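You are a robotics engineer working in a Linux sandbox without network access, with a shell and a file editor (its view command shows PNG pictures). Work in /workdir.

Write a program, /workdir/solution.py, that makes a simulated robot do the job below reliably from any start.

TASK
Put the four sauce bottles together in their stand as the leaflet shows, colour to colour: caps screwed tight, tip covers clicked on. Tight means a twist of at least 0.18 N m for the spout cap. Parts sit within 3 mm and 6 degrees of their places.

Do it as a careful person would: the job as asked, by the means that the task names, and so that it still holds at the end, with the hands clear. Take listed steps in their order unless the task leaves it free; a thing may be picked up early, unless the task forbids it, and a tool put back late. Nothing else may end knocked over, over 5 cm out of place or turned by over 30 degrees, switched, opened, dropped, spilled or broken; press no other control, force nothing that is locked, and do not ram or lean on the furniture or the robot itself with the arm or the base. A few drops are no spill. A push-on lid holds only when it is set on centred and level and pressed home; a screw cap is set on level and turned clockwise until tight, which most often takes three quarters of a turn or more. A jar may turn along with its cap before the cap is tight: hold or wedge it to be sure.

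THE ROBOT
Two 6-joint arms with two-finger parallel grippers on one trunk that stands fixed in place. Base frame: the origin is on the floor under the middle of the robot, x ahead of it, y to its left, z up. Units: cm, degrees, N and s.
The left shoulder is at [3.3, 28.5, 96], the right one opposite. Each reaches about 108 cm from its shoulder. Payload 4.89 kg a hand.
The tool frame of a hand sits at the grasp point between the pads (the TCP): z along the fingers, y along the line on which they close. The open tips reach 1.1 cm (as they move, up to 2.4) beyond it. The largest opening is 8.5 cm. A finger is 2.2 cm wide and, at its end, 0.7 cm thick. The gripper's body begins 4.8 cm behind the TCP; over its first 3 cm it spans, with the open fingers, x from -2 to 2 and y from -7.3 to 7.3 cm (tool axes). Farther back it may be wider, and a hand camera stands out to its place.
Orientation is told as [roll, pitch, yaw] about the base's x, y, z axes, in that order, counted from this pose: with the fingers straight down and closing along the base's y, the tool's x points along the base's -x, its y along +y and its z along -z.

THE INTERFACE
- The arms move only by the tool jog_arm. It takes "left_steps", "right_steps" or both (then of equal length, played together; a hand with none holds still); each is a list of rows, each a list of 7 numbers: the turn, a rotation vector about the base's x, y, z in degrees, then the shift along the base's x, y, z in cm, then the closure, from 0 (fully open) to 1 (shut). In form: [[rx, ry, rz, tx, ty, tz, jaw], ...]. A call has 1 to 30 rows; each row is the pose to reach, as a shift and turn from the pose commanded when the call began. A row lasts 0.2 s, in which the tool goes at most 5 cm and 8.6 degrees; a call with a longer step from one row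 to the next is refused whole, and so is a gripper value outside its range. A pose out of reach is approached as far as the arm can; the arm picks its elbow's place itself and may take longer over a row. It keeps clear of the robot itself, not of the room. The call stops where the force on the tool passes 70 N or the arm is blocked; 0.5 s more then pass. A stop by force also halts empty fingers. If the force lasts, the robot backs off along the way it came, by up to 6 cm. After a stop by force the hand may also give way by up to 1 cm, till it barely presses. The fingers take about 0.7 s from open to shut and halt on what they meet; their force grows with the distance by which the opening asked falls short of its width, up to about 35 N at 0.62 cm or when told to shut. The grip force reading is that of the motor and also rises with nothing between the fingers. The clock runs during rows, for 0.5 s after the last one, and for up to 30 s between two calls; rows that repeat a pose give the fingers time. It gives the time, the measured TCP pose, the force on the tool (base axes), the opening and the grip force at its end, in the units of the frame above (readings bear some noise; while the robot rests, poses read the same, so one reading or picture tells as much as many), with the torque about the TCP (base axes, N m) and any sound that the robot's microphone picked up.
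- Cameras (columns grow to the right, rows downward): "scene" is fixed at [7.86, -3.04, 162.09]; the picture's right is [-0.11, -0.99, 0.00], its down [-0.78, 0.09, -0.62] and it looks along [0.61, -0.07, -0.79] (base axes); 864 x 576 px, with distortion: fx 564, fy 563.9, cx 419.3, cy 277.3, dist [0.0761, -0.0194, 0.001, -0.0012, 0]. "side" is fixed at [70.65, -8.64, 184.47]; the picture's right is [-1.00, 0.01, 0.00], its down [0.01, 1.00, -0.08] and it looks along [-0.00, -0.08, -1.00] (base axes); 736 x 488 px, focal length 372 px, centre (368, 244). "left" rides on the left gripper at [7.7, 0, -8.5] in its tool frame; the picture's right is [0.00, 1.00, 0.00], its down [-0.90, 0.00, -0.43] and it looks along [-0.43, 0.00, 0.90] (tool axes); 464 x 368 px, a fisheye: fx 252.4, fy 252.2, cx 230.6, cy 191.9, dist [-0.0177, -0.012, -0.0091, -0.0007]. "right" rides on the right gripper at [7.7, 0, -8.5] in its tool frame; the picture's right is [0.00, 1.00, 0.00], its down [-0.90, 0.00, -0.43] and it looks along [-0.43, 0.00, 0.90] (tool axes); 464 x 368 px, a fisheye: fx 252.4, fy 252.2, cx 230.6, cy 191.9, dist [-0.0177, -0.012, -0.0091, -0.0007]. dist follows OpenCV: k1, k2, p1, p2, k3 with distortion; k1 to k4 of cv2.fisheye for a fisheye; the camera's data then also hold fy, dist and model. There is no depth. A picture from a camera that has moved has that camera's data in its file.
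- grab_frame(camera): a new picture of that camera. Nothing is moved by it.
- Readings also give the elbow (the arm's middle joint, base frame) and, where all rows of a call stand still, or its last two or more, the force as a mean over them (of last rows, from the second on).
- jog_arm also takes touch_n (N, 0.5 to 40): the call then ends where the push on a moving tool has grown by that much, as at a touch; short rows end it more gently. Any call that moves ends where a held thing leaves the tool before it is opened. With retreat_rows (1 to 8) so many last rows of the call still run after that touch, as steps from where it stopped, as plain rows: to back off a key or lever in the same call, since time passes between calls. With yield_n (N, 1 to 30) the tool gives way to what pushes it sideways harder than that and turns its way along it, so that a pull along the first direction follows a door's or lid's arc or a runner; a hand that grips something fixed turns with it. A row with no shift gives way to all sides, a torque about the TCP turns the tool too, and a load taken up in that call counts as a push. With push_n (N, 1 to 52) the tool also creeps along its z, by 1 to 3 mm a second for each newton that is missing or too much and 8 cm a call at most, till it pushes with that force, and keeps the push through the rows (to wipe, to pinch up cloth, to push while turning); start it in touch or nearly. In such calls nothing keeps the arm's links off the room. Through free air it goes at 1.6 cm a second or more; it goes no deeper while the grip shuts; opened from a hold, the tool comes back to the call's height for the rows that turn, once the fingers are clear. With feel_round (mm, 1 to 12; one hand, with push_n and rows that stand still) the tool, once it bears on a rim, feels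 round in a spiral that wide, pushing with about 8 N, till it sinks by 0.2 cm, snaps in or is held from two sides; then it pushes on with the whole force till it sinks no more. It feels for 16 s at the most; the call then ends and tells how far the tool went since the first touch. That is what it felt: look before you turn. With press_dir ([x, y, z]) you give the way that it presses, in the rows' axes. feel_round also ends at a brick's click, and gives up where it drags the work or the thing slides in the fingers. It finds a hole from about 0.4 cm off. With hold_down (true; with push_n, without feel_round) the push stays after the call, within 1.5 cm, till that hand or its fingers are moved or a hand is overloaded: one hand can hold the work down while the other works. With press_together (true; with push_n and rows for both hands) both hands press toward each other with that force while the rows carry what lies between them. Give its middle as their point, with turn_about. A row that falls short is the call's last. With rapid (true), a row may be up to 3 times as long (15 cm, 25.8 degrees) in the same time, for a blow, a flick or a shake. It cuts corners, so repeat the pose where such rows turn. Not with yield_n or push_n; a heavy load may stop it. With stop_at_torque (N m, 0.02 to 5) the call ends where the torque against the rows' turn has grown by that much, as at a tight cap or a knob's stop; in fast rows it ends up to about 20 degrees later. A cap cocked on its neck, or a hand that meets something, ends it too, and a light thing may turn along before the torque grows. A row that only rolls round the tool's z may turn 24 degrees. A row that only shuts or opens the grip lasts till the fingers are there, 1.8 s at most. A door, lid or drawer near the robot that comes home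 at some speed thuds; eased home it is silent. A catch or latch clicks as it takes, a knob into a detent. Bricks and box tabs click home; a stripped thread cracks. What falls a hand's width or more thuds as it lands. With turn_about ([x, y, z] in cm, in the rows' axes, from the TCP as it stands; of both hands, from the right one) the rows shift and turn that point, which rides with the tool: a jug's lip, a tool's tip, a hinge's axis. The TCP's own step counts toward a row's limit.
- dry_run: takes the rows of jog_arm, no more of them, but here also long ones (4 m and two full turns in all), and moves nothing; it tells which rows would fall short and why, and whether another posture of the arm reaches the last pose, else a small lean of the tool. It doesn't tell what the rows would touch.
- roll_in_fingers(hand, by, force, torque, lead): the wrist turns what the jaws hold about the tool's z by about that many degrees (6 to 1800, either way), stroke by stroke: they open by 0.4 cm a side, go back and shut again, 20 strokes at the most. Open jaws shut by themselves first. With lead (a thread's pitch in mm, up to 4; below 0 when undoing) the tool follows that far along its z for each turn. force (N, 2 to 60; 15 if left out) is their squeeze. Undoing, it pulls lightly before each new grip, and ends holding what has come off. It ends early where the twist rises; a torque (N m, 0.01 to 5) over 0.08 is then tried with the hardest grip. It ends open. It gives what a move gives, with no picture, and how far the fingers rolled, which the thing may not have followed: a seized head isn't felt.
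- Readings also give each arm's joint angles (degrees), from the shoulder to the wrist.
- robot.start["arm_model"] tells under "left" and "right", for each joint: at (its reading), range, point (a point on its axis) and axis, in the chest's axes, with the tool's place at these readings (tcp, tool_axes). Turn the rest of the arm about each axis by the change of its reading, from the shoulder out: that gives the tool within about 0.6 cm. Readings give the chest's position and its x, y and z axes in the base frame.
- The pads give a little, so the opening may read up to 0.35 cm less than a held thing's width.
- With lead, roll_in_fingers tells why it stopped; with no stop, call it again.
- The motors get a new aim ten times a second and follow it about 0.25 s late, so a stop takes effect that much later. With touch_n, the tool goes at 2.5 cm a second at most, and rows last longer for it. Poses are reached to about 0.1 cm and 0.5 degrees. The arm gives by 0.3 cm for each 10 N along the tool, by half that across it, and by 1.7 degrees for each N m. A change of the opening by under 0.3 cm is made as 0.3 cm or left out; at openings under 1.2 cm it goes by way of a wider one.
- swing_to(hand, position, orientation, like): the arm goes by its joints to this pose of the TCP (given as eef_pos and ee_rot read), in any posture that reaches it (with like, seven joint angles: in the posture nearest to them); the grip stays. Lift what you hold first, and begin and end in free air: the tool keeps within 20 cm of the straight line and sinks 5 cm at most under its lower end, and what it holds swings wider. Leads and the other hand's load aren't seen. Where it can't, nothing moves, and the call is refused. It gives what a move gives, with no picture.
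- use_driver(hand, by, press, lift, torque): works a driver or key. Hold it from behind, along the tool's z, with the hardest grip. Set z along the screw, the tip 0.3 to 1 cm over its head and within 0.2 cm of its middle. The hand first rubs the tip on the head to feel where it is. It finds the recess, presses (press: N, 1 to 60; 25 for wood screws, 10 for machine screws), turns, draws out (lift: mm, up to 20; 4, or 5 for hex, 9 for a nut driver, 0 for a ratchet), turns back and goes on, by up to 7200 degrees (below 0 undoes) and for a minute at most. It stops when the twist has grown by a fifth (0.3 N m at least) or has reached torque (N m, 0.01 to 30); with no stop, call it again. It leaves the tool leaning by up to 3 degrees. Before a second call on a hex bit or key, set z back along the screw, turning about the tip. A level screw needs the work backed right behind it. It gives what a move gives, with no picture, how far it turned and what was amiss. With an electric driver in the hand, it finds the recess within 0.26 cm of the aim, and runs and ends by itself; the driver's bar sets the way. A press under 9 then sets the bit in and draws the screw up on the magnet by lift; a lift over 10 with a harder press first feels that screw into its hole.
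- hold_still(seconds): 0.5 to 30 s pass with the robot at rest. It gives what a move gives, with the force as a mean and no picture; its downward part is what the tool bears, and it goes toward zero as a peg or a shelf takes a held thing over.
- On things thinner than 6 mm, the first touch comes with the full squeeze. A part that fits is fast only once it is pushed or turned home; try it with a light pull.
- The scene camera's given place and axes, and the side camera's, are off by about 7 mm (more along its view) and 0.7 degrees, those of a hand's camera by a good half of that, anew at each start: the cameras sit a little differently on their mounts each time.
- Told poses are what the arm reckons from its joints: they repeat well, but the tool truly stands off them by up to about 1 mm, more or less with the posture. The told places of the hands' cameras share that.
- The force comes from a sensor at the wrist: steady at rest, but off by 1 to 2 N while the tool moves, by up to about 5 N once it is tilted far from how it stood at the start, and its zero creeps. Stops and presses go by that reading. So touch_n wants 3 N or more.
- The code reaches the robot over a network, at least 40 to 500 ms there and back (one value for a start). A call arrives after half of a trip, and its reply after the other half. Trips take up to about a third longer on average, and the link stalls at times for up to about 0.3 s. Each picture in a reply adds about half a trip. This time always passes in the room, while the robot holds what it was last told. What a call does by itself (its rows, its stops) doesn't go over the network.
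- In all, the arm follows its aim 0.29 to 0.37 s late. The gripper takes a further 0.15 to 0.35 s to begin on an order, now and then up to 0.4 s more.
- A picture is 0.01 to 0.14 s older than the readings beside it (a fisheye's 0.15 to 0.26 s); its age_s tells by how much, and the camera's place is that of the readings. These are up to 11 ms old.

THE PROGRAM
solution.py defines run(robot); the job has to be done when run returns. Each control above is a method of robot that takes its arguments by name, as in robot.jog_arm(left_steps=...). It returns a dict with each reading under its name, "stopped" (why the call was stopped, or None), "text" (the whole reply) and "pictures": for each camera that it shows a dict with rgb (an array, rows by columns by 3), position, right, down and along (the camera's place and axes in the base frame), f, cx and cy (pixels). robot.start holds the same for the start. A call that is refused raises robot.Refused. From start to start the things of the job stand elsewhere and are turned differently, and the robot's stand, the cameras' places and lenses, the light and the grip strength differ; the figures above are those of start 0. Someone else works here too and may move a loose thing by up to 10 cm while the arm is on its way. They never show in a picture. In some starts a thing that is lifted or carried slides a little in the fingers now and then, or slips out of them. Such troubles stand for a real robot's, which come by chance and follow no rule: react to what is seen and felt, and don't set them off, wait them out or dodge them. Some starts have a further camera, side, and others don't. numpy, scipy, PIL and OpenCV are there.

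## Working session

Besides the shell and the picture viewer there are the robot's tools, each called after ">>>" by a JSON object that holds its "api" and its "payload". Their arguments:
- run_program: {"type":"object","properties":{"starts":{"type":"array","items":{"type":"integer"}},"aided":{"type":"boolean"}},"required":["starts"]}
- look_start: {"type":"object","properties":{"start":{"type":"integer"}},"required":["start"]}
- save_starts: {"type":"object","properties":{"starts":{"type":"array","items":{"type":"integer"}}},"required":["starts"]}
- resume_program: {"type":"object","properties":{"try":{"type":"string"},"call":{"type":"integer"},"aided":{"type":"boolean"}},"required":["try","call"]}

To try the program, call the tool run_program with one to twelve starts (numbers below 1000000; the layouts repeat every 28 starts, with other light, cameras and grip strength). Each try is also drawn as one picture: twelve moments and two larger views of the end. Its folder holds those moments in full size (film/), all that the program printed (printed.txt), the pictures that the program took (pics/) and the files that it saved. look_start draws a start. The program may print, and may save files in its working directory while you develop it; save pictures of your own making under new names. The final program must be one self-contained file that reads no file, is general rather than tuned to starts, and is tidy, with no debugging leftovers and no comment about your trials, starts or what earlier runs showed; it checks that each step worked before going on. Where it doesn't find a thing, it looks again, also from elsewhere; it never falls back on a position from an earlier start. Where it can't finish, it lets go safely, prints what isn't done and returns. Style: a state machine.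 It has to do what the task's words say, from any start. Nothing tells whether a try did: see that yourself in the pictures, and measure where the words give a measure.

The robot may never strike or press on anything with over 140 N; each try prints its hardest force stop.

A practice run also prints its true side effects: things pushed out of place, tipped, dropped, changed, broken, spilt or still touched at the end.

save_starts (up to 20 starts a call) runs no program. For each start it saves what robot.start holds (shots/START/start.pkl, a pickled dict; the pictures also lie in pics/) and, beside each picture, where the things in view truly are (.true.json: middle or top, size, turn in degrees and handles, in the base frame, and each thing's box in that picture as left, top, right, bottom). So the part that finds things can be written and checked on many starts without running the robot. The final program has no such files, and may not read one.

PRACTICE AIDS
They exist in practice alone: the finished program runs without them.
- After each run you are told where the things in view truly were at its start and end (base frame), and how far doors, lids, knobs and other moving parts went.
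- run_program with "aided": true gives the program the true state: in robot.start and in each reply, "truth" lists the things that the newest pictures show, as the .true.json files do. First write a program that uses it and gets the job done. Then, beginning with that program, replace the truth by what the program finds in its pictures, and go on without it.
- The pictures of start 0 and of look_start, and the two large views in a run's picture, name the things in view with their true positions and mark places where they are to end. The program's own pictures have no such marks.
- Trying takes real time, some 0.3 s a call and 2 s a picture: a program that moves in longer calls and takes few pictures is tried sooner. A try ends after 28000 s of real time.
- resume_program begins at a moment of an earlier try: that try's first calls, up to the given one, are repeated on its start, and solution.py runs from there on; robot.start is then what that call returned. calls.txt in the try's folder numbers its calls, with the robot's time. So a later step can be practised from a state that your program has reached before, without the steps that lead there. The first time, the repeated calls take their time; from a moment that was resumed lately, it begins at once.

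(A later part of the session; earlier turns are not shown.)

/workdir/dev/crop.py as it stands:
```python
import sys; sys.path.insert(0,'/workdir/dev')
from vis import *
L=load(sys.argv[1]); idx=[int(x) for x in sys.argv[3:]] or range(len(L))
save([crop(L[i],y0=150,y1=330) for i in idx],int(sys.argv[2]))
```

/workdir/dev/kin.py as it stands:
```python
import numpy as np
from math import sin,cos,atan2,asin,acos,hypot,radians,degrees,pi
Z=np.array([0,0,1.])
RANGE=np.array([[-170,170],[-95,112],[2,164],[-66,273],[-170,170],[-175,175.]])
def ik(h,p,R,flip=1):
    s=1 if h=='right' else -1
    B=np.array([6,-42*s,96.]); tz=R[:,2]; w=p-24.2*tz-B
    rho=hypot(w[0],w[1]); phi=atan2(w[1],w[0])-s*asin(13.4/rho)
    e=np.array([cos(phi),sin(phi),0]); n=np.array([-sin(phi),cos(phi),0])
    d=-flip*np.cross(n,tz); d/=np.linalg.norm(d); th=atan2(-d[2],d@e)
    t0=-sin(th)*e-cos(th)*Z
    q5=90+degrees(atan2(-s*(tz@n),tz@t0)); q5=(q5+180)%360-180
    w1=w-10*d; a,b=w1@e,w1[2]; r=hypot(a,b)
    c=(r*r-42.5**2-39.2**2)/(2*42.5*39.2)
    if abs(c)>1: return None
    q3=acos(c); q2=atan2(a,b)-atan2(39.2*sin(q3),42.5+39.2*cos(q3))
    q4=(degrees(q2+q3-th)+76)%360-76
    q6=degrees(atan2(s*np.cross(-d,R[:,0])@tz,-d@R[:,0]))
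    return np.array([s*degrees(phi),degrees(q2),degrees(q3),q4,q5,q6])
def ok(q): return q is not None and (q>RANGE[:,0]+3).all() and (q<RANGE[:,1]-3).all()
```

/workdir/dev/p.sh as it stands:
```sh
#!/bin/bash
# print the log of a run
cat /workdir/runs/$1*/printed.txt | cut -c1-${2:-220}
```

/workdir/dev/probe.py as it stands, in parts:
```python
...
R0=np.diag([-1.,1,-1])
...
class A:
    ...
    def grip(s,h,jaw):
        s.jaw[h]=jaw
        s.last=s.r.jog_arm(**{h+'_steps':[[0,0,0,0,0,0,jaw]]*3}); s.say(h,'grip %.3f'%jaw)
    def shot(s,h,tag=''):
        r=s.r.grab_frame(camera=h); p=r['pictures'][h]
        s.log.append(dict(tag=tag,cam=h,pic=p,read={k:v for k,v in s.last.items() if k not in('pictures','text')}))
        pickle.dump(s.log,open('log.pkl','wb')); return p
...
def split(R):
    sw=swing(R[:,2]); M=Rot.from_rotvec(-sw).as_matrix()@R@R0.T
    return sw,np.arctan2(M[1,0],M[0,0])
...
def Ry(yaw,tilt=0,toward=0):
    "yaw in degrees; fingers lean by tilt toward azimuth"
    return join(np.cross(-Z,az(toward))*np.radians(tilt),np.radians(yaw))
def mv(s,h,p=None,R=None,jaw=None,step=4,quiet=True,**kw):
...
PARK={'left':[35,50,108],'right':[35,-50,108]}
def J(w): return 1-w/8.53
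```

>>> {"api": "resume_program", "payload": {"try": "008_start0", "call": 62}}

```text
start 0: the program ran to its end; ended at 148 s after 45 calls; force stops 0; side effects: none; picture: runs/009_start0/film.png
truly, at the start (base frame, cm): bottle stand middle [66.0, -7.0, 74.4], turned -45.0 degrees; chocolate bottle middle [46.9, 17.7, 79.1], turned -45.0 degrees; neck seal middle [38.0, 16.0, 73.6], turned -45.0 degrees; drip valve middle [62.1, -25.6, 73.0], turned 165.0 degrees; caramel bottle middle [64.9, 8.7, 78.5], turned 49.0 degrees; neck seal middle [44.4, 9.6, 73.6], turned -45.0 degrees; drip valve middle [86.5, -27.5, 73.6], turned -45.0 degrees; berry bottle middle [53.5, -15.3, 78.5], turned 121.0 degrees; neck seal middle [36.6, 8.2, 73.6], turned -45.0 degrees; drip valve middle [76.3, -43.0, 73.0], turned -115.0 degrees; mint bottle middle [51.2, -5.9, 78.5], turned -128.0 degrees; neck seal middle [43.7, 1.8, 73.6], turned -45.0 degrees; drip valve middle [94.5, -45.8, 73.0], turned -3.0 degrees; spout cap middle [100.8, -42.3, 73.7], turned -49.0 degrees; tip cover middle [70.1, -36.2, 72.7], turned 132.0 degrees; spout cap middle [96.0, -26.4, 75.3], turned -45.0 degrees
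truly, at the end (base frame, cm): bottle stand middle [66.0, -7.0, 74.4], turned -45.0 degrees; chocolate bottle middle [58.9, 1.1, 79.5], turned -45.0 degrees; neck seal middle [38.1, 15.9, 73.6], turned -45.0 degrees; drip valve middle [62.1, -25.6, 73.0], turned 165.0 degrees; caramel bottle middle [63.9, -3.8, 79.5], turned 50.0 degrees; neck seal middle [44.3, 9.7, 73.6], turned -45.0 degrees; drip valve middle [86.5, -27.5, 73.6], turned -45.0 degrees; berry bottle middle [69.0, -8.8, 79.5], turned 121.0 degrees; neck seal middle [36.6, 8.2, 73.6], turned -45.0 degrees; drip valve middle [76.3, -43.0, 73.0], turned -115.0 degrees; mint bottle middle [74.0, -14.0, 79.5], turned -127.0 degrees; neck seal middle [43.7, 1.8, 73.6], turned -45.0 degrees; drip valve middle [94.5, -45.8, 73.0], turned -3.0 degrees; spout cap middle [100.8, -42.3, 73.7], turned -49.0 degrees; tip cover middle [70.1, -36.2, 72.7], turned 132.0 degrees; spout cap middle [96.0, -26.4, 75.3], turned -45.0 degrees
[58.92  1.1  89.  ] left [58.99, 1.1, 89.04] [0.1, 0.3, 45.0] F [0.1, -0.7, 0.0] T [0.07, 0.03, 0.01] open 4.12 0.1 None 94.0 []
[58.92  1.1  86.45] left [58.88, 1.13, 86.45] [-0.4, -0.2, 45.0] F [-0.2, -0.7, 0.9] T [0.14, 0.04, 0.0] open 4.12 0.2 stopped in row 1 (left hand): the force on the tool changed by as much as was asked; the commanded pose now lies on the row's line, as far along as the tool got 96.2 []
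grip 0.367 left [58.89, 1.13, 86.46] [-0.5, -0.2, 45.0] F [0.1, -1.1, 0.1] T [0.15, 0.02, -0.01] open 5.39 0.0 None 98.3 []
grip 0.478 left [44.36, 9.58, 75.31] [-0.1, 0.2, 45.0] F [-0.1, -0.5, 0.1] T [0.07, 0.0, 0.01] open 4.44 0.3 None 105.5 []
[63.92 -3.85 89.  ] left [63.96, -3.88, 89.0] [0.3, -0.2, 44.9] F [-0.5, -0.5, -0.2] T [0.06, -0.04, -0.01] open 4.41 0.1 None 109.5 []
[63.92 -3.85 86.45] left [63.97, -3.89, 86.42] [0.2, -0.2, 45.0] F [-0.1, -1.1, 0.0] T [0.14, 0.01, 0.01] open 4.41 0.1 None 111.3 []
grip 0.367 left [63.96, -3.88, 86.43] [-0.2, 0.2, 45.0] F [-0.3, -0.7, 0.4] T [0.1, -0.02, 0.01] open 5.39 0.0 None 113.1 []
grip 0.490 left [36.57, 8.18, 75.3] [0.3, 0.2, 45.0] F [0.1, -0.6, -0.4] T [0.07, 0.03, -0.01] open 4.32 0.7 None 121.0 []
[69.   -8.85 89.  ] left [68.98, -8.85, 89.02] [0.1, 0.0, 45.0] F [-0.3, -0.5, -0.3] T [0.07, -0.04, -0.01] open 4.32 0.1 None 125.4 []
[69.   -8.85 86.45] left [69.05, -8.86, 86.46] [-0.1, 0.0, 45.0] F [0.0, -0.6, -0.2] T [0.09, 0.01, 0.01] open 4.32 0.0 None 127.2 []
grip 0.367 left [69.05, -8.86, 86.47] [-0.1, -0.1, 45.0] F [-0.1, -0.5, -0.3] T [0.08, 0.01, 0.0] open 5.39 0.1 None 129.1 []
grip 0.519 left [37.99, 15.99, 75.3] [0.1, -0.1, 45.0] F [-0.7, -0.7, 0.2] T [0.1, -0.08, 0.0] open 4.12 0.3 None 137.3 []
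[ 73.97 -13.97  89.  ] left [74.03, -13.98, 88.97] [0.3, 0.1, 45.0] F [-0.8, -0.5, 0.1] T [0.04, -0.11, -0.02] open 4.12 0.1 None 142.2 []
[ 73.97 -13.97  86.45] left [73.96, -13.99, 86.45] [-0.2, -0.2, 45.0] F [0.3, -1.2, 0.3] T [0.16, 0.05, 0.0] open 4.12 0.0 None 144.1 []
grip 0.367 left [73.95, -14.0, 86.44] [-0.2, -0.2, 45.0] F [0.1, -1.3, 0.4] T [0.17, 0.03, 0.0] open 5.39 0.0 None 145.9 []
```

```bash
cd /workdir; python3 dev/crop.py 009 3; cat runs/009*/calls.txt | tail -1
```

```text
107 148.0 s jog_arm
```

View /workdir/tmp/a.png

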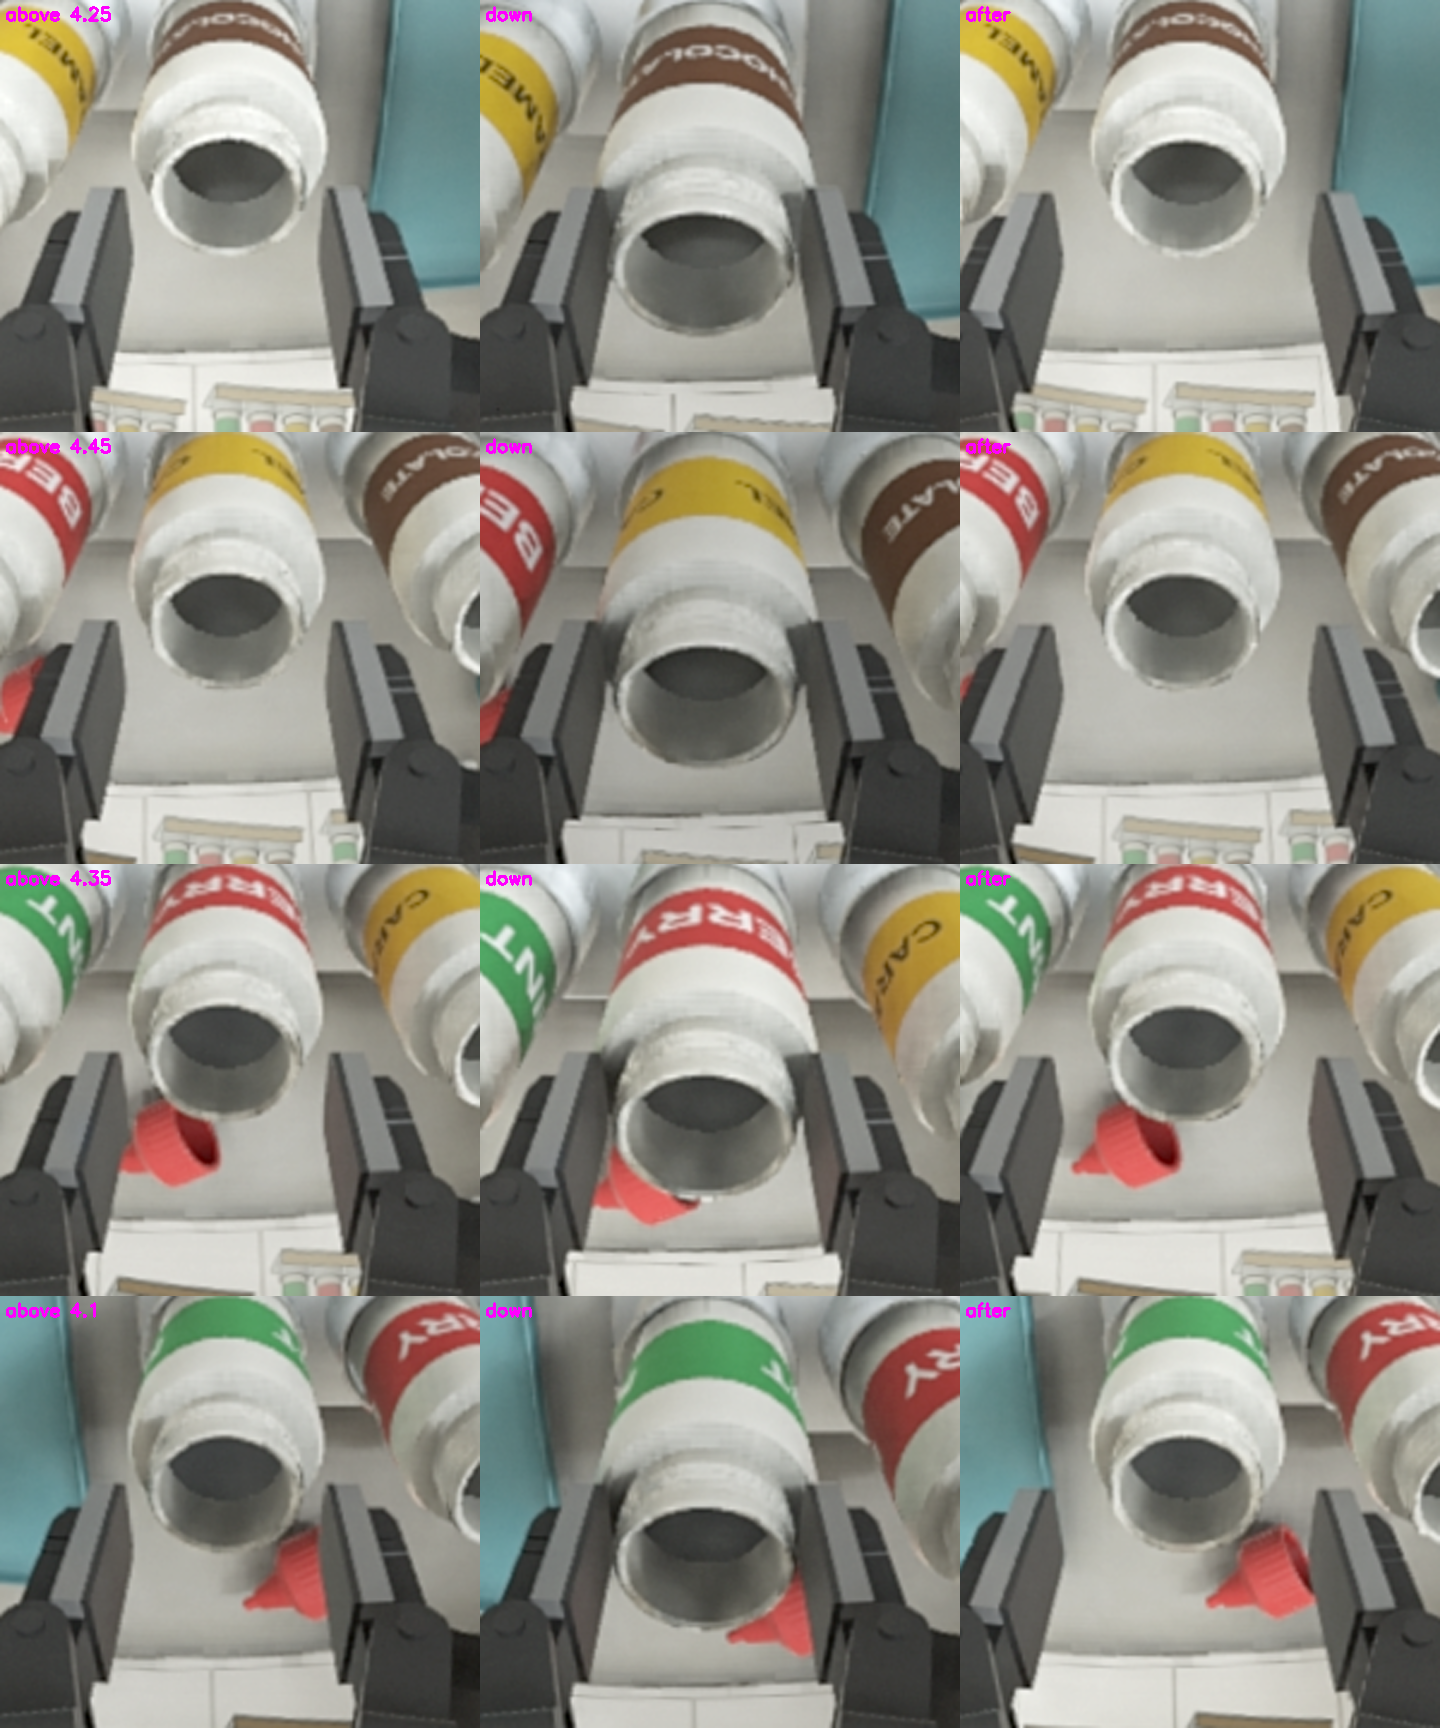

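```bash
cd /workdir; cat > solution.py <<'E'
import sys; sys.path.insert(0,'/workdir/dev')
from probe import *
N=[np.array(x) for x in ([58.92,1.1,86],[63.92,-3.85,86],[69.0,-8.85,86],[73.97,-13.97,86])]
def run(robot):
    a=A(robot); R=Ry(45); a.jaw['left']=J(4.25)
    S=np.array([[43.7,1.8,73.65],[44.4,9.6,73.65],[36.6,8.2,73.65],[38,16,73.65]])
    s=S[0]
    for w in (4.25,3.7,3.1):
        if w!=4.25: a.grip('left',J(5.4)); a.mv('left',s+Z*1.75,R); a.grip('left',J(w))
        a.mv('left',s+Z*2.9,R,step=0.2,quiet=False); a.shot('left','lift %s'%w)
    a.mv('left',s+Z*1.8,R,step=0.2); a.grip('left',J(5.4)); a.mv('left',s+Z*8,R)
    R=Ry(-45); s=S[1]
    g=s+V*1.9
    a.mv('left',g+Z*12,R,jaw=J(1.6)); a.mv('left',g+Z*2.2,R); a.shot('left','wall open'); a.grip('left',1); a.shot('left','wall shut')
    a.mv('left',g+Z*5,R,step=0.5,quiet=False); a.shot('left','wall lift')
E
```

```text
(no output)
```

>>> {"api": "resume_program", "payload": {"try": "008_start0", "call": 62}}

```text
start 0: the program ran to its end; ended at 119 s after 22 calls; force stops 0; side effects: sauce seal1 is still touched; picture: runs/010_start0/film.png
truly, at the start (base frame, cm): bottle stand middle [66.0, -7.0, 74.4], turned -45.0 degrees; chocolate bottle middle [46.9, 17.7, 79.1], turned -45.0 degrees; neck seal middle [38.0, 16.0, 73.6], turned -45.0 degrees; drip valve middle [62.1, -25.6, 73.0], turned 165.0 degrees; caramel bottle middle [64.9, 8.7, 78.5], turned 49.0 degrees; neck seal middle [44.4, 9.6, 73.6], turned -45.0 degrees; drip valve middle [86.5, -27.5, 73.6], turned -45.0 degrees; berry bottle middle [53.5, -15.3, 78.5], turned 121.0 degrees; neck seal middle [36.6, 8.2, 73.6], turned -45.0 degrees; drip valve middle [76.3, -43.0, 73.0], turned -115.0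 degrees; mint bottle middle [51.2, -5.9, 78.5], turned -128.0 degrees; neck seal middle [43.7, 1.8, 73.6], turned -45.0 degrees; drip valve middle [94.5, -45.8, 73.0], turned -3.0 degrees; spout cap middle [100.8, -42.3, 73.7], turned -49.0 degrees; tip cover middle [70.1, -36.2, 72.7], turned 132.0 degrees; spout cap middle [96.0, -26.4, 75.3], turned -45.0 degrees
truly, at the end (base frame, cm): bottle stand middle [66.0, -7.0, 74.4], turned -45.0 degrees; chocolate bottle middle [58.9, 1.1, 79.5], turned -45.0 degrees; neck seal middle [38.0, 16.0, 73.6], turned -45.0 degrees; drip valve middle [62.1, -25.6, 73.0], turned 165.0 degrees; caramel bottle middle [63.9, -3.8, 79.5], turned 50.0 degrees; neck seal middle [44.4, 9.6, 76.4], turned -45.0 degrees; drip valve middle [86.5, -27.5, 73.6], turned -45.0 degrees; berry bottle middle [69.0, -8.8, 79.5], turned 121.0 degrees; neck seal middle [36.6, 8.2, 73.6], turned -45.0 degrees; drip valve middle [76.3, -43.0, 73.0], turned -115.0 degrees; mint bottle middle [74.0, -14.0, 79.5], turned -127.0 degrees; neck seal middle [43.7, 1.9, 73.6], turned -45.0 degrees; drip valve middle [94.5, -45.8, 73.0], turned -3.0 degrees; spout cap middle [100.8, -42.3, 73.7], turned -49.0 degrees; tip cover middle [70.1, -36.2, 72.7], turned 132.0 degrees; spout cap middle [96.0, -26.4, 75.3], turned -45.0 degrees
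[43.7   1.8  76.55] left [43.78, 1.83, 76.54] [0.1, -0.1, 45.0] F [-0.2, -0.5, -0.5] T [0.06, -0.02, -0.02] open 4.12 0.2 None 92.7 []
grip 0.367 left [43.77, 1.84, 76.54] [-0.2, 0.3, 45.0] F [-0.3, -0.7, -0.6] T [0.09, -0.03, -0.01] open 5.39 0.0 None 94.8 []
grip 0.566 left [43.66, 1.85, 75.35] [0.3, 0.0, 45.0] F [0.2, -1.1, -0.2] T [0.15, 0.05, 0.01] open 3.77 1.0 None 97.4 []
[43.7   1.8  76.55] left [43.7, 1.76, 76.55] [0.3, 0.0, 45.0] F [-0.3, -1.1, 0.0] T [0.16, -0.02, -0.03] open 3.71 0.1 None 99.5 []
grip 0.367 left [43.7, 1.76, 76.55] [0.3, 0.0, 45.0] F [-0.5, -1.1, 0.3] T [0.15, -0.05, -0.03] open 5.39 0.0 None 101.3 []
grip 0.637 left [43.74, 1.75, 75.49] [-0.4, 0.0, 45.0] F [0.1, -0.9, 1.0] T [0.12, 0.02, 0.0] open 3.16 0.8 None 103.9 []
[43.7   1.8  76.55] left [43.67, 1.81, 76.49] [0.3, 0.0, 45.0] F [0.4, -1.0, -0.5] T [0.14, 0.07, -0.02] open 3.16 0.8 None 105.8 []
grip 0.367 left [43.7, 1.87, 75.48] [-0.4, 0.1, 45.0] F [0.1, -1.1, 0.1] T [0.16, 0.03, 0.0] open 5.45 0.1 None 109.7 []
grip 1.000 left [45.72, 10.93, 75.91] [0.0, 0.0, -45.0] F [0.6, -0.5, 0.4] T [0.07, 0.1, 0.01] open 0.75 34.9 None 117.1 []
[45.74 10.94 78.65] left [45.69, 10.93, 78.66] [0.0, 0.0, -45.0] F [0.3, -0.7, -0.3] T [0.08, 0.06, -0.03] open 0.75 34.9 None 119.1 []
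```

```bash
cd /workdir; python3 dev/crop.py 010 3; cat runs/010*/calls.txt | tail -1
```

```text
84 119.2 s grab_frame
```

View /workdir/tmp/a.png

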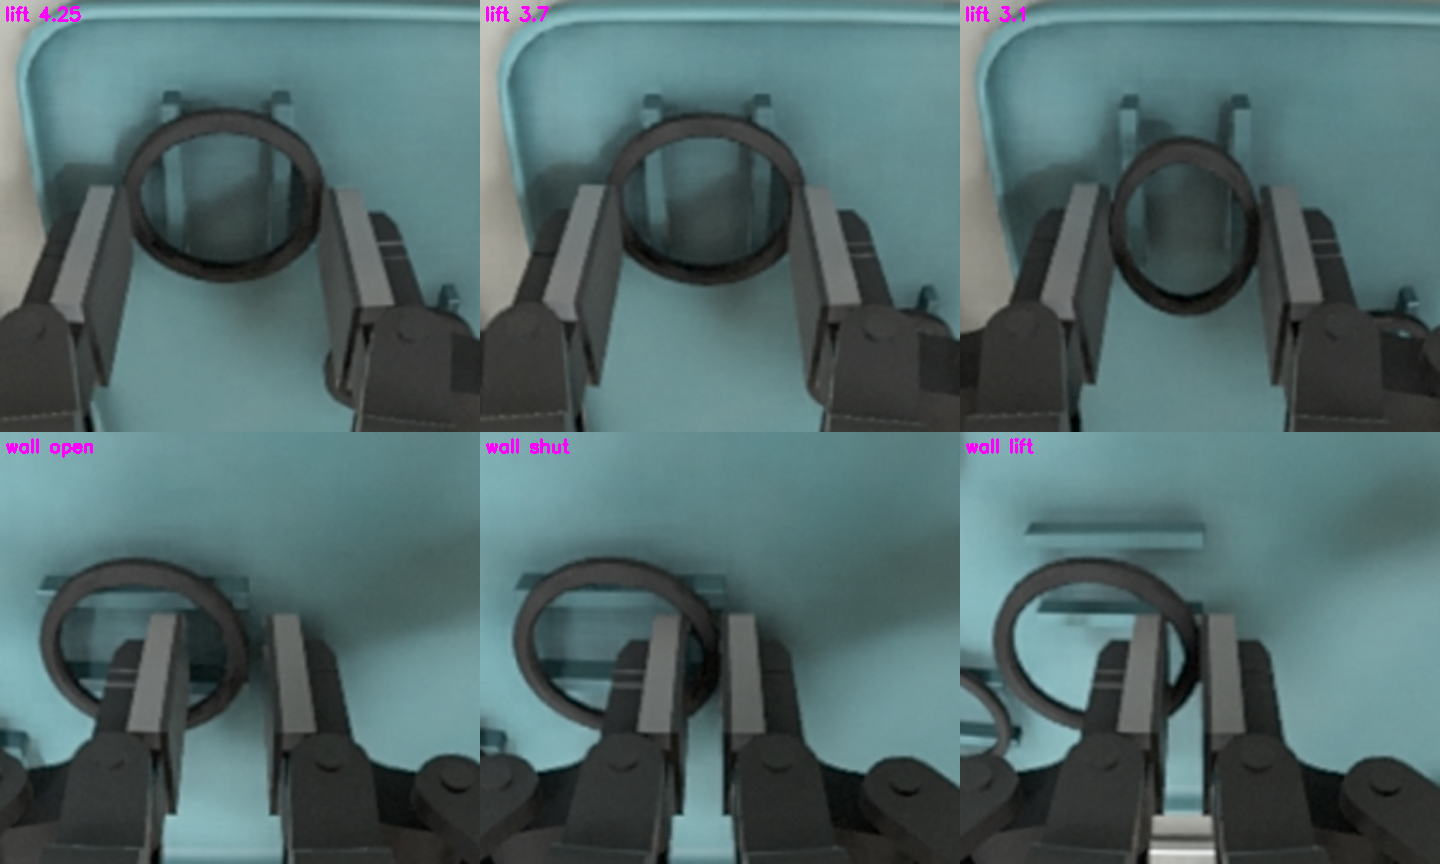

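```bash
cd /workdir; cat > solution.py <<'E'
import sys; sys.path.insert(0,'/workdir/dev')
from probe import *
N=[np.array(x) for x in ([58.92,1.1,86],[63.92,-3.85,86],[69.0,-8.85,86],[73.97,-13.97,86])]
def run(robot):
    a=A(robot); R=Ry(-45); a.jaw['left']=1
    S=np.array([[44.4,9.6,73.65],[43.7,1.9,73.65],[36.6,8.2,73.65],[38,16,73.65]])
    for i,err in enumerate((0*U,0.15*U,0.2*V,-0.3*V)):
        g=S[i]+V*1.9
        if i:
            a.mv('left',g+Z*20,R,jaw=J(1.6)); a.mv('left',g+Z*2.2,R); a.grip('left',1)
        a.mv('left',g+Z*20,R)
        n=N[i]+V*1.9+err
        a.mv('left',n+Z*5,R); a.mv('left',n+Z*3.2,R); a.shot('left','above')
        a.mv('left',n+Z*1.5,R,touch_n=3,quiet=False)
        a.grip('left',J(1.5)); a.shot('left','open'); a.mv('left',n+Z*5,R); a.shot('left','after')
        a.mv('left',n+Z*8,R)
    a.mv('left',PARK['left'],R0)
E
```

```text
(no output)
```

>>> {"api": "resume_program", "payload": {"try": "010_start0", "call": 84}}

```text
start 0: the program ran to its end; ended at 182 s after 50 calls; force stops 0; side effects: none; picture: runs/011_start0/film.png
truly, at the start (base frame, cm): bottle stand middle [66.0, -7.0, 74.4], turned -45.0 degrees; chocolate bottle middle [46.9, 17.7, 79.1], turned -45.0 degrees; neck seal middle [38.0, 16.0, 73.6], turned -45.0 degrees; drip valve middle [62.1, -25.6, 73.0], turned 165.0 degrees; caramel bottle middle [64.9, 8.7, 78.5], turned 49.0 degrees; neck seal middle [44.4, 9.6, 73.6], turned -45.0 degrees; drip valve middle [86.5, -27.5, 73.6], turned -45.0 degrees; berry bottle middle [53.5, -15.3, 78.5], turned 121.0 degrees; neck seal middle [36.6, 8.2, 73.6], turned -45.0 degrees; drip valve middle [76.3, -43.0, 73.0], turned -115.0 degrees; mint bottle middle [51.2, -5.9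, 78.5], turned -128.0 degrees; neck seal middle [43.7, 1.8, 73.6], turned -45.0 degrees; drip valve middle [94.5, -45.8, 73.0], turned -3.0 degrees; spout cap middle [100.8, -42.3, 73.7], turned -49.0 degrees; tip cover middle [70.1, -36.2, 72.7], turned 132.0 degrees; spout cap middle [96.0, -26.4, 75.3], turned -45.0 degrees
truly, at the end (base frame, cm): bottle stand middle [66.0, -7.0, 74.4], turned -45.0 degrees; chocolate bottle middle [58.9, 1.1, 79.5], turned -45.0 degrees; neck seal middle [73.8, -14.1, 85.6], turned -46.0 degrees; drip valve middle [62.1, -25.6, 73.0], turned 165.0 degrees; caramel bottle middle [63.9, -3.8, 79.5], turned 50.0 degrees; neck seal middle [58.9, 1.1, 86.1], turned -45.0 degrees; drip valve middle [86.5, -27.5, 73.6], turned -45.0 degrees; berry bottle middle [69.0, -8.9, 79.5], turned 121.0 degrees; neck seal middle [69.1, -8.8, 85.6], turned -45.0 degrees; drip valve middle [76.3, -43.0, 73.0], turned -115.0 degrees; mint bottle middle [74.0, -14.0, 79.5], turned -127.0 degrees; neck seal middle [64.0, -3.9, 85.9], turned -48.0 degrees; drip valve middle [94.5, -45.8, 73.0], turned -3.0 degrees; spout cap middle [100.8, -42.3, 73.7], turned -49.0 degrees; tip cover middle [70.1, -36.2, 72.7], turned 132.0 degrees; spout cap middle [96.0, -26.4, 75.3], turned -45.0 degrees
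[60.26  2.44 87.5 ] left [60.26, 2.44, 88.39] [0.0, 0.1, -45.0] F [0.2, -0.6, -0.4] T [0.07, 0.04, 0.0] open 0.75 35.1 stopped in row 1 (left hand): the force on the tool changed by as much as was asked; the commanded pose now lies on the row's line, as far along as the tool got 124.8 []
grip 0.824 left [60.26, 2.43, 88.39] [0.0, 0.0, -45.0] F [0.2, -1.0, -0.2] T [0.13, 0.05, 0.0] open 1.48 0.1 None 126.3 []
grip 1.000 left [45.01, 3.29, 75.84] [0.0, 0.1, -45.0] F [-0.7, -0.3, 0.4] T [0.03, -0.09, 0.0] open 0.75 34.8 None 133.3 []
[65.37 -2.61 87.5 ] left [65.33, -2.61, 88.41] [0.2, 0.1, -45.0] F [0.3, -0.3, -0.3] T [0.05, 0.06, 0.0] open 0.75 34.6 stopped in row 1 (left hand): the force on the tool changed by as much as was asked; the commanded pose now lies on the row's line, as far along as the tool got 139.3 []
grip 0.824 left [65.32, -2.6, 88.44] [0.2, 0.1, -45.0] F [0.3, -0.4, 0.0] T [0.05, 0.06, 0.0] open 1.48 0.0 None 141.0 []
grip 1.000 left [37.97, 9.54, 75.89] [-0.1, 0.2, -45.0] F [-0.7, -0.3, 0.2] T [0.05, -0.08, 0.0] open 0.75 34.9 None 148.8 []
[70.48 -7.37 87.5 ] left [70.51, -7.36, 88.42] [0.2, 0.2, -45.0] F [0.5, -0.9, 0.2] T [0.12, 0.08, -0.01] open 0.75 34.9 stopped in row 1 (left hand): the force on the tool changed by as much as was asked; the commanded pose now lies on the row's line, as far along as the tool got 155.6 []
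grip 0.824 left [70.5, -7.35, 88.53] [0.2, 0.1, -45.0] F [0.0, -0.1, 0.5] T [0.01, 0.02, -0.01] open 1.48 0.2 None 157.3 []
grip 1.000 left [39.44, 17.36, 75.86] [0.3, 0.3, -45.0] F [0.1, -0.4, 0.6] T [0.05, 0.04, 0.0] open 0.75 35.1 None 165.6 []
[ 75.1  -12.84  87.5 ] left [75.1, -12.8, 88.41] [-0.1, 0.0, -45.0] F [-0.1, -0.9, -0.1] T [0.13, 0.0, 0.0] open 0.75 34.7 stopped in row 1 (left hand): the force on the tool changed by as much as was asked; the commanded pose now lies on the row's line, as far along as the tool got 172.9 []
grip 0.824 left [75.13, -12.82, 88.47] [-0.1, 0.0, -45.0] F [0.0, -1.3, -0.2] T [0.17, 0.02, -0.01] open 1.48 0.0 None 174.6 []
```

```bash
cd /workdir; python3 dev/crop.py 011 3; cat runs/011*/calls.txt | tail -1
```

```text
134 181.7 s jog_arm
```

View /workdir/tmp/a.png

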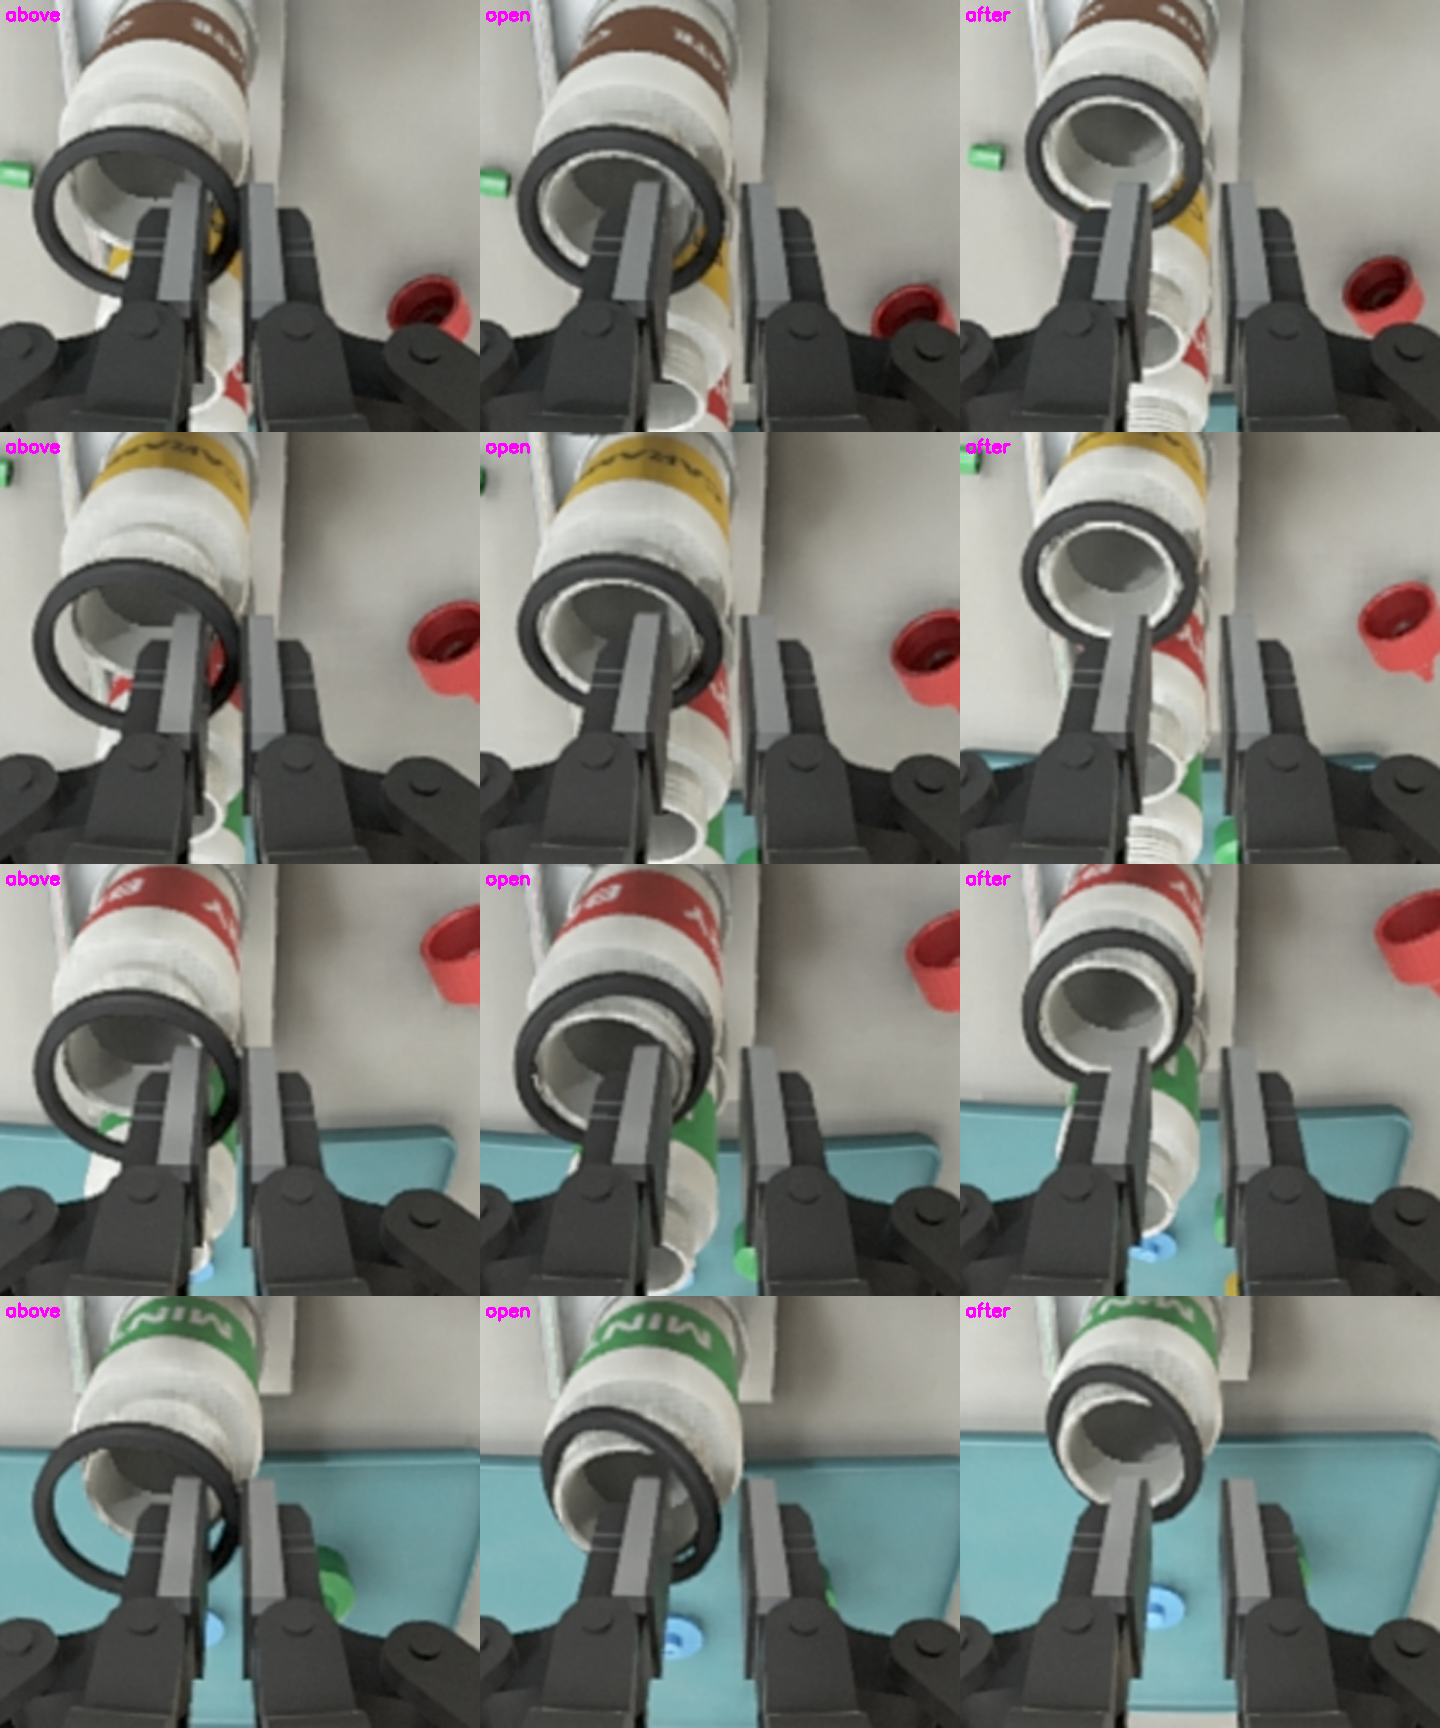

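```bash
cd /workdir; cat > solution.py <<'E'
import sys; sys.path.insert(0,'/workdir/dev')
from probe import *
N=[np.array(x) for x in ([58.92,1.1,86],[63.92,-3.85,86],[69.0,-8.85,86],[73.97,-13.97,86])]
def run(robot):
    a=A(robot); R=Ry(-45)
    for i in range(4):
        n=N[i]+Z*2.28
        a.mv('left',n+Z*6,R,jaw=J(3.7)); a.mv('left',n+Z*0.8,R)
        if i==0:
            for k in range(16):
                a.last=robot.jog_arm(left_steps=[[0,0,0,0,0,-0.2,J(3.7)]]*3); L=a.last
                print(round(L['left_eef_pos'][2]-2.28,2),L['left_wrist_force'],L['text'].split('\n')[-1] if 'sound' in L['text'] or 'click' in L['text'] else '')
                if L['left_wrist_force'][2]>40: break
        else:
            for f in (4,10,25):
                a.mv('left',n-Z*2.2,R,touch_n=f,quiet=False)
        a.shot('left','pushed'); a.mv('left',n+Z*2,R); a.shot('left','after')
        a.mv('left',n+Z*6,R)
    a.mv('left',PARK['left'],R0)
E
```

```text
(no output)
```

>>> {"api": "resume_program", "payload": {"try": "011_start0", "call": 132}}

```text
start 0: the program ran to its end; ended at 234 s after 50 calls; force stops 0; side effects: none; picture: runs/012_start0/film.png
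truly, at the start (base frame, cm): bottle stand middle [66.0, -7.0, 74.4], turned -45.0 degrees; chocolate bottle middle [46.9, 17.7, 79.1], turned -45.0 degrees; neck seal middle [38.0, 16.0, 73.6], turned -45.0 degrees; drip valve middle [62.1, -25.6, 73.0], turned 165.0 degrees; caramel bottle middle [64.9, 8.7, 78.5], turned 49.0 degrees; neck seal middle [44.4, 9.6, 73.6], turned -45.0 degrees; drip valve middle [86.5, -27.5, 73.6], turned -45.0 degrees; berry bottle middle [53.5, -15.3, 78.5], turned 121.0 degrees; neck seal middle [36.6, 8.2, 73.6], turned -45.0 degrees; drip valve middle [76.3, -43.0, 73.0], turned -115.0 degrees; mint bottle middle [51.2, -5.9, 78.5], turned -128.0 degrees; neck seal middle [43.7, 1.8, 73.6], turned -45.0 degrees; drip valve middle [94.5, -45.8, 73.0], turned -3.0 degrees; spout cap middle [100.8, -42.3, 73.7], turned -49.0 degrees; tip cover middle [70.1, -36.2, 72.7], turned 132.0 degrees; spout cap middle [96.0, -26.4, 75.3], turned -45.0 degrees
truly, at the end (base frame, cm): bottle stand middle [66.0, -7.0, 74.4], turned -45.0 degrees; chocolate bottle middle [59.0, 1.1, 79.5], turned -45.0 degrees; neck seal middle [73.8, -14.1, 85.6], turned -50.0 degrees; drip valve middle [62.1, -25.6, 73.0], turned 165.0 degrees; caramel bottle middle [64.0, -3.8, 79.5], turned 50.0 degrees; neck seal middle [59.0, 1.1, 84.4], turned -45.0 degrees; drip valve middle [86.5, -27.5, 73.6], turned -45.0 degrees; berry bottle middle [69.0, -8.9, 79.5], turned 121.0 degrees; neck seal middle [69.1, -8.9, 84.4], turned -45.0 degrees; drip valve middle [76.3, -43.0, 73.0], turned -115.0 degrees; mint bottle middle [74.0, -14.0, 79.5], turned -124.0 degrees; neck seal middle [64.0, -3.9, 84.5], turned -48.0 degrees; drip valve middle [94.5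, -45.8, 73.0], turned -3.0 degrees; spout cap middle [100.8, -42.3, 73.7], turned -49.0 degrees; tip cover middle [70.1, -36.2, 72.7], turned 132.0 degrees; spout cap middle [96.0, -26.4, 75.3], turned -45.0 degrees
2, -0.4, 9.9] 
84.66 [0.6, -1.1, 10.1] 
84.39 [-0.5, -0.6, 12.4] 
84.32 [-1.3, -0.5, 15.5] 
[63.92 -3.85 86.08] left [63.97, -3.87, 88.3] [0.0, 0.1, -45.0] F [-0.6, -0.9, 0.0] T [0.14, -0.06, -0.02] open 3.68 0.0 stopped in row 1 (left hand): the force on the tool changed by as much as was asked; the commanded pose now lies on the row's line, as far along as the tool got 205.8 []
[63.92 -3.85 86.08] left [63.95, -3.81, 86.93] [-0.3, -0.3, -45.0] F [0.4, -0.4, 1.0] T [0.08, 0.05, -0.03] open 3.68 0.4 stopped in row 1 (left hand): the force on the tool changed by as much as was asked; the commanded pose now lies on the row's line, as far along as the tool got 207.6 []
[63.92 -3.85 86.08] left [63.95, -3.85, 86.72] [0.1, -0.1, -45.0] F [-0.2, -0.6, 11.7] T [0.15, 0.12, 0.01] open 3.71 1.2 None 208.7 []
[69.   -8.85 86.08] left [69.07, -8.82, 88.31] [0.2, -0.1, -45.0] F [-0.1, -0.9, 0.6] T [0.11, -0.01, 0.0] open 3.68 0.0 stopped in row 1 (left hand): the force on the tool changed by as much as was asked; the commanded pose now lies on the row's line, as far along as the tool got 214.7 []
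[69.   -8.85 86.08] left [69.05, -8.87, 88.14] [-0.5, 0.0, -45.0] F [0.5, -0.6, 0.2] T [0.06, 0.1, -0.01] open 3.68 0.1 stopped in row 1 (left hand): the force on the tool changed by as much as was asked; the commanded pose now lies on the row's line, as far along as the tool got 216.0 []
[69.   -8.85 86.08] left [69.04, -8.89, 86.95] [0.2, -0.5, -45.0] F [-0.8, -0.9, 14.0] T [0.1, 0.02, 0.0] open 3.71 1.5 None 217.5 []
[ 73.97 -13.97  86.08] left [73.97, -13.94, 87.31] [-0.3, -0.1, -45.0] F [-0.7, -0.6, 0.7] T [-0.01, -0.03, 0.0] open 3.71 1.1 stopped in row 1 (left hand): the force on the tool changed by as much as was asked; the commanded pose now lies on the row's line, as far along as the tool got 224.0 []
[ 73.97 -13.97  86.08] left [74.01, -14.03, 87.3] [0.2, -0.7, -45.0] F [-0.5, -0.2, 1.0] T [-0.04, -0.01, -0.01] open 3.71 1.0 stopped in row 1 (left hand): the force on the tool changed by as much as was asked; the commanded pose now lies on the row's line, as far along as the tool got 225.3 []
[ 73.97 -13.97  86.08] left [73.99, -13.98, 87.11] [-0.3, -0.3, -45.1] F [-0.9, -1.1, 19.3] T [-0.25, 0.18, -0.03] open 3.92 6.5 None 226.4 []
[ 73.97 -13.97  90.28] left [73.95, -13.86, 89.12] [0.1, 0.8, -44.6] F [0.6, -0.2, -0.7] T [0.03, 0.09, -0.01] open 3.68 0.0 stopped in row 1 (left hand): the held thing left the tool; the commanded pose is now the measured one 227.5 []
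```

```bash
cd /workdir; python3 dev/crop.py 012 4; cat runs/012*/calls.txt | tail -1;  dev/p.sh 012 130 | head -18
```

```text
182 233.7 s jog_arm
86.62 [-0.1, -0.4, 0.6] 
86.41 [-0.6, 0.0, 1.1] 
86.33 [-0.4, 0.1, 3.1] 
86.25 [-1.0, -0.5, 6.4] 
86.13 [-0.5, -1.0, 7.6] 
85.99 [-0.4, -0.2, 8.1] 
85.76 [0.2, -0.5, 8.2] 
85.68 [-0.4, -0.6, 9.9] 
85.36 [0.2, -0.9, 7.2] 
85.17 [-0.4, -0.2, 8.1] 
84.99 [-0.4, 0.2, 8.0] 
84.77 [0.2, -0.8, 8.0] 
84.68 [0.2, -0.4, 9.9] 
84.66 [0.6, -1.1, 10.1] 
84.39 [-0.5, -0.6, 12.4] 
84.32 [-1.3, -0.5, 15.5] 
[63.92 -3.85 86.08] left [63.97, -3.87, 88.3] [0.0, 0.1, -45.0] F [-0.6, -0.9, 0.0] T [0.14, -0.06, -0.02] open 3.68 0.0 stopped i
[63.92 -3.85 86.08] left [63.95, -3.81, 86.93] [-0.3, -0.3, -45.0] F [0.4, -0.4, 1.0] T [0.08, 0.05, -0.03] open 3.68 0.4 stopped 
```

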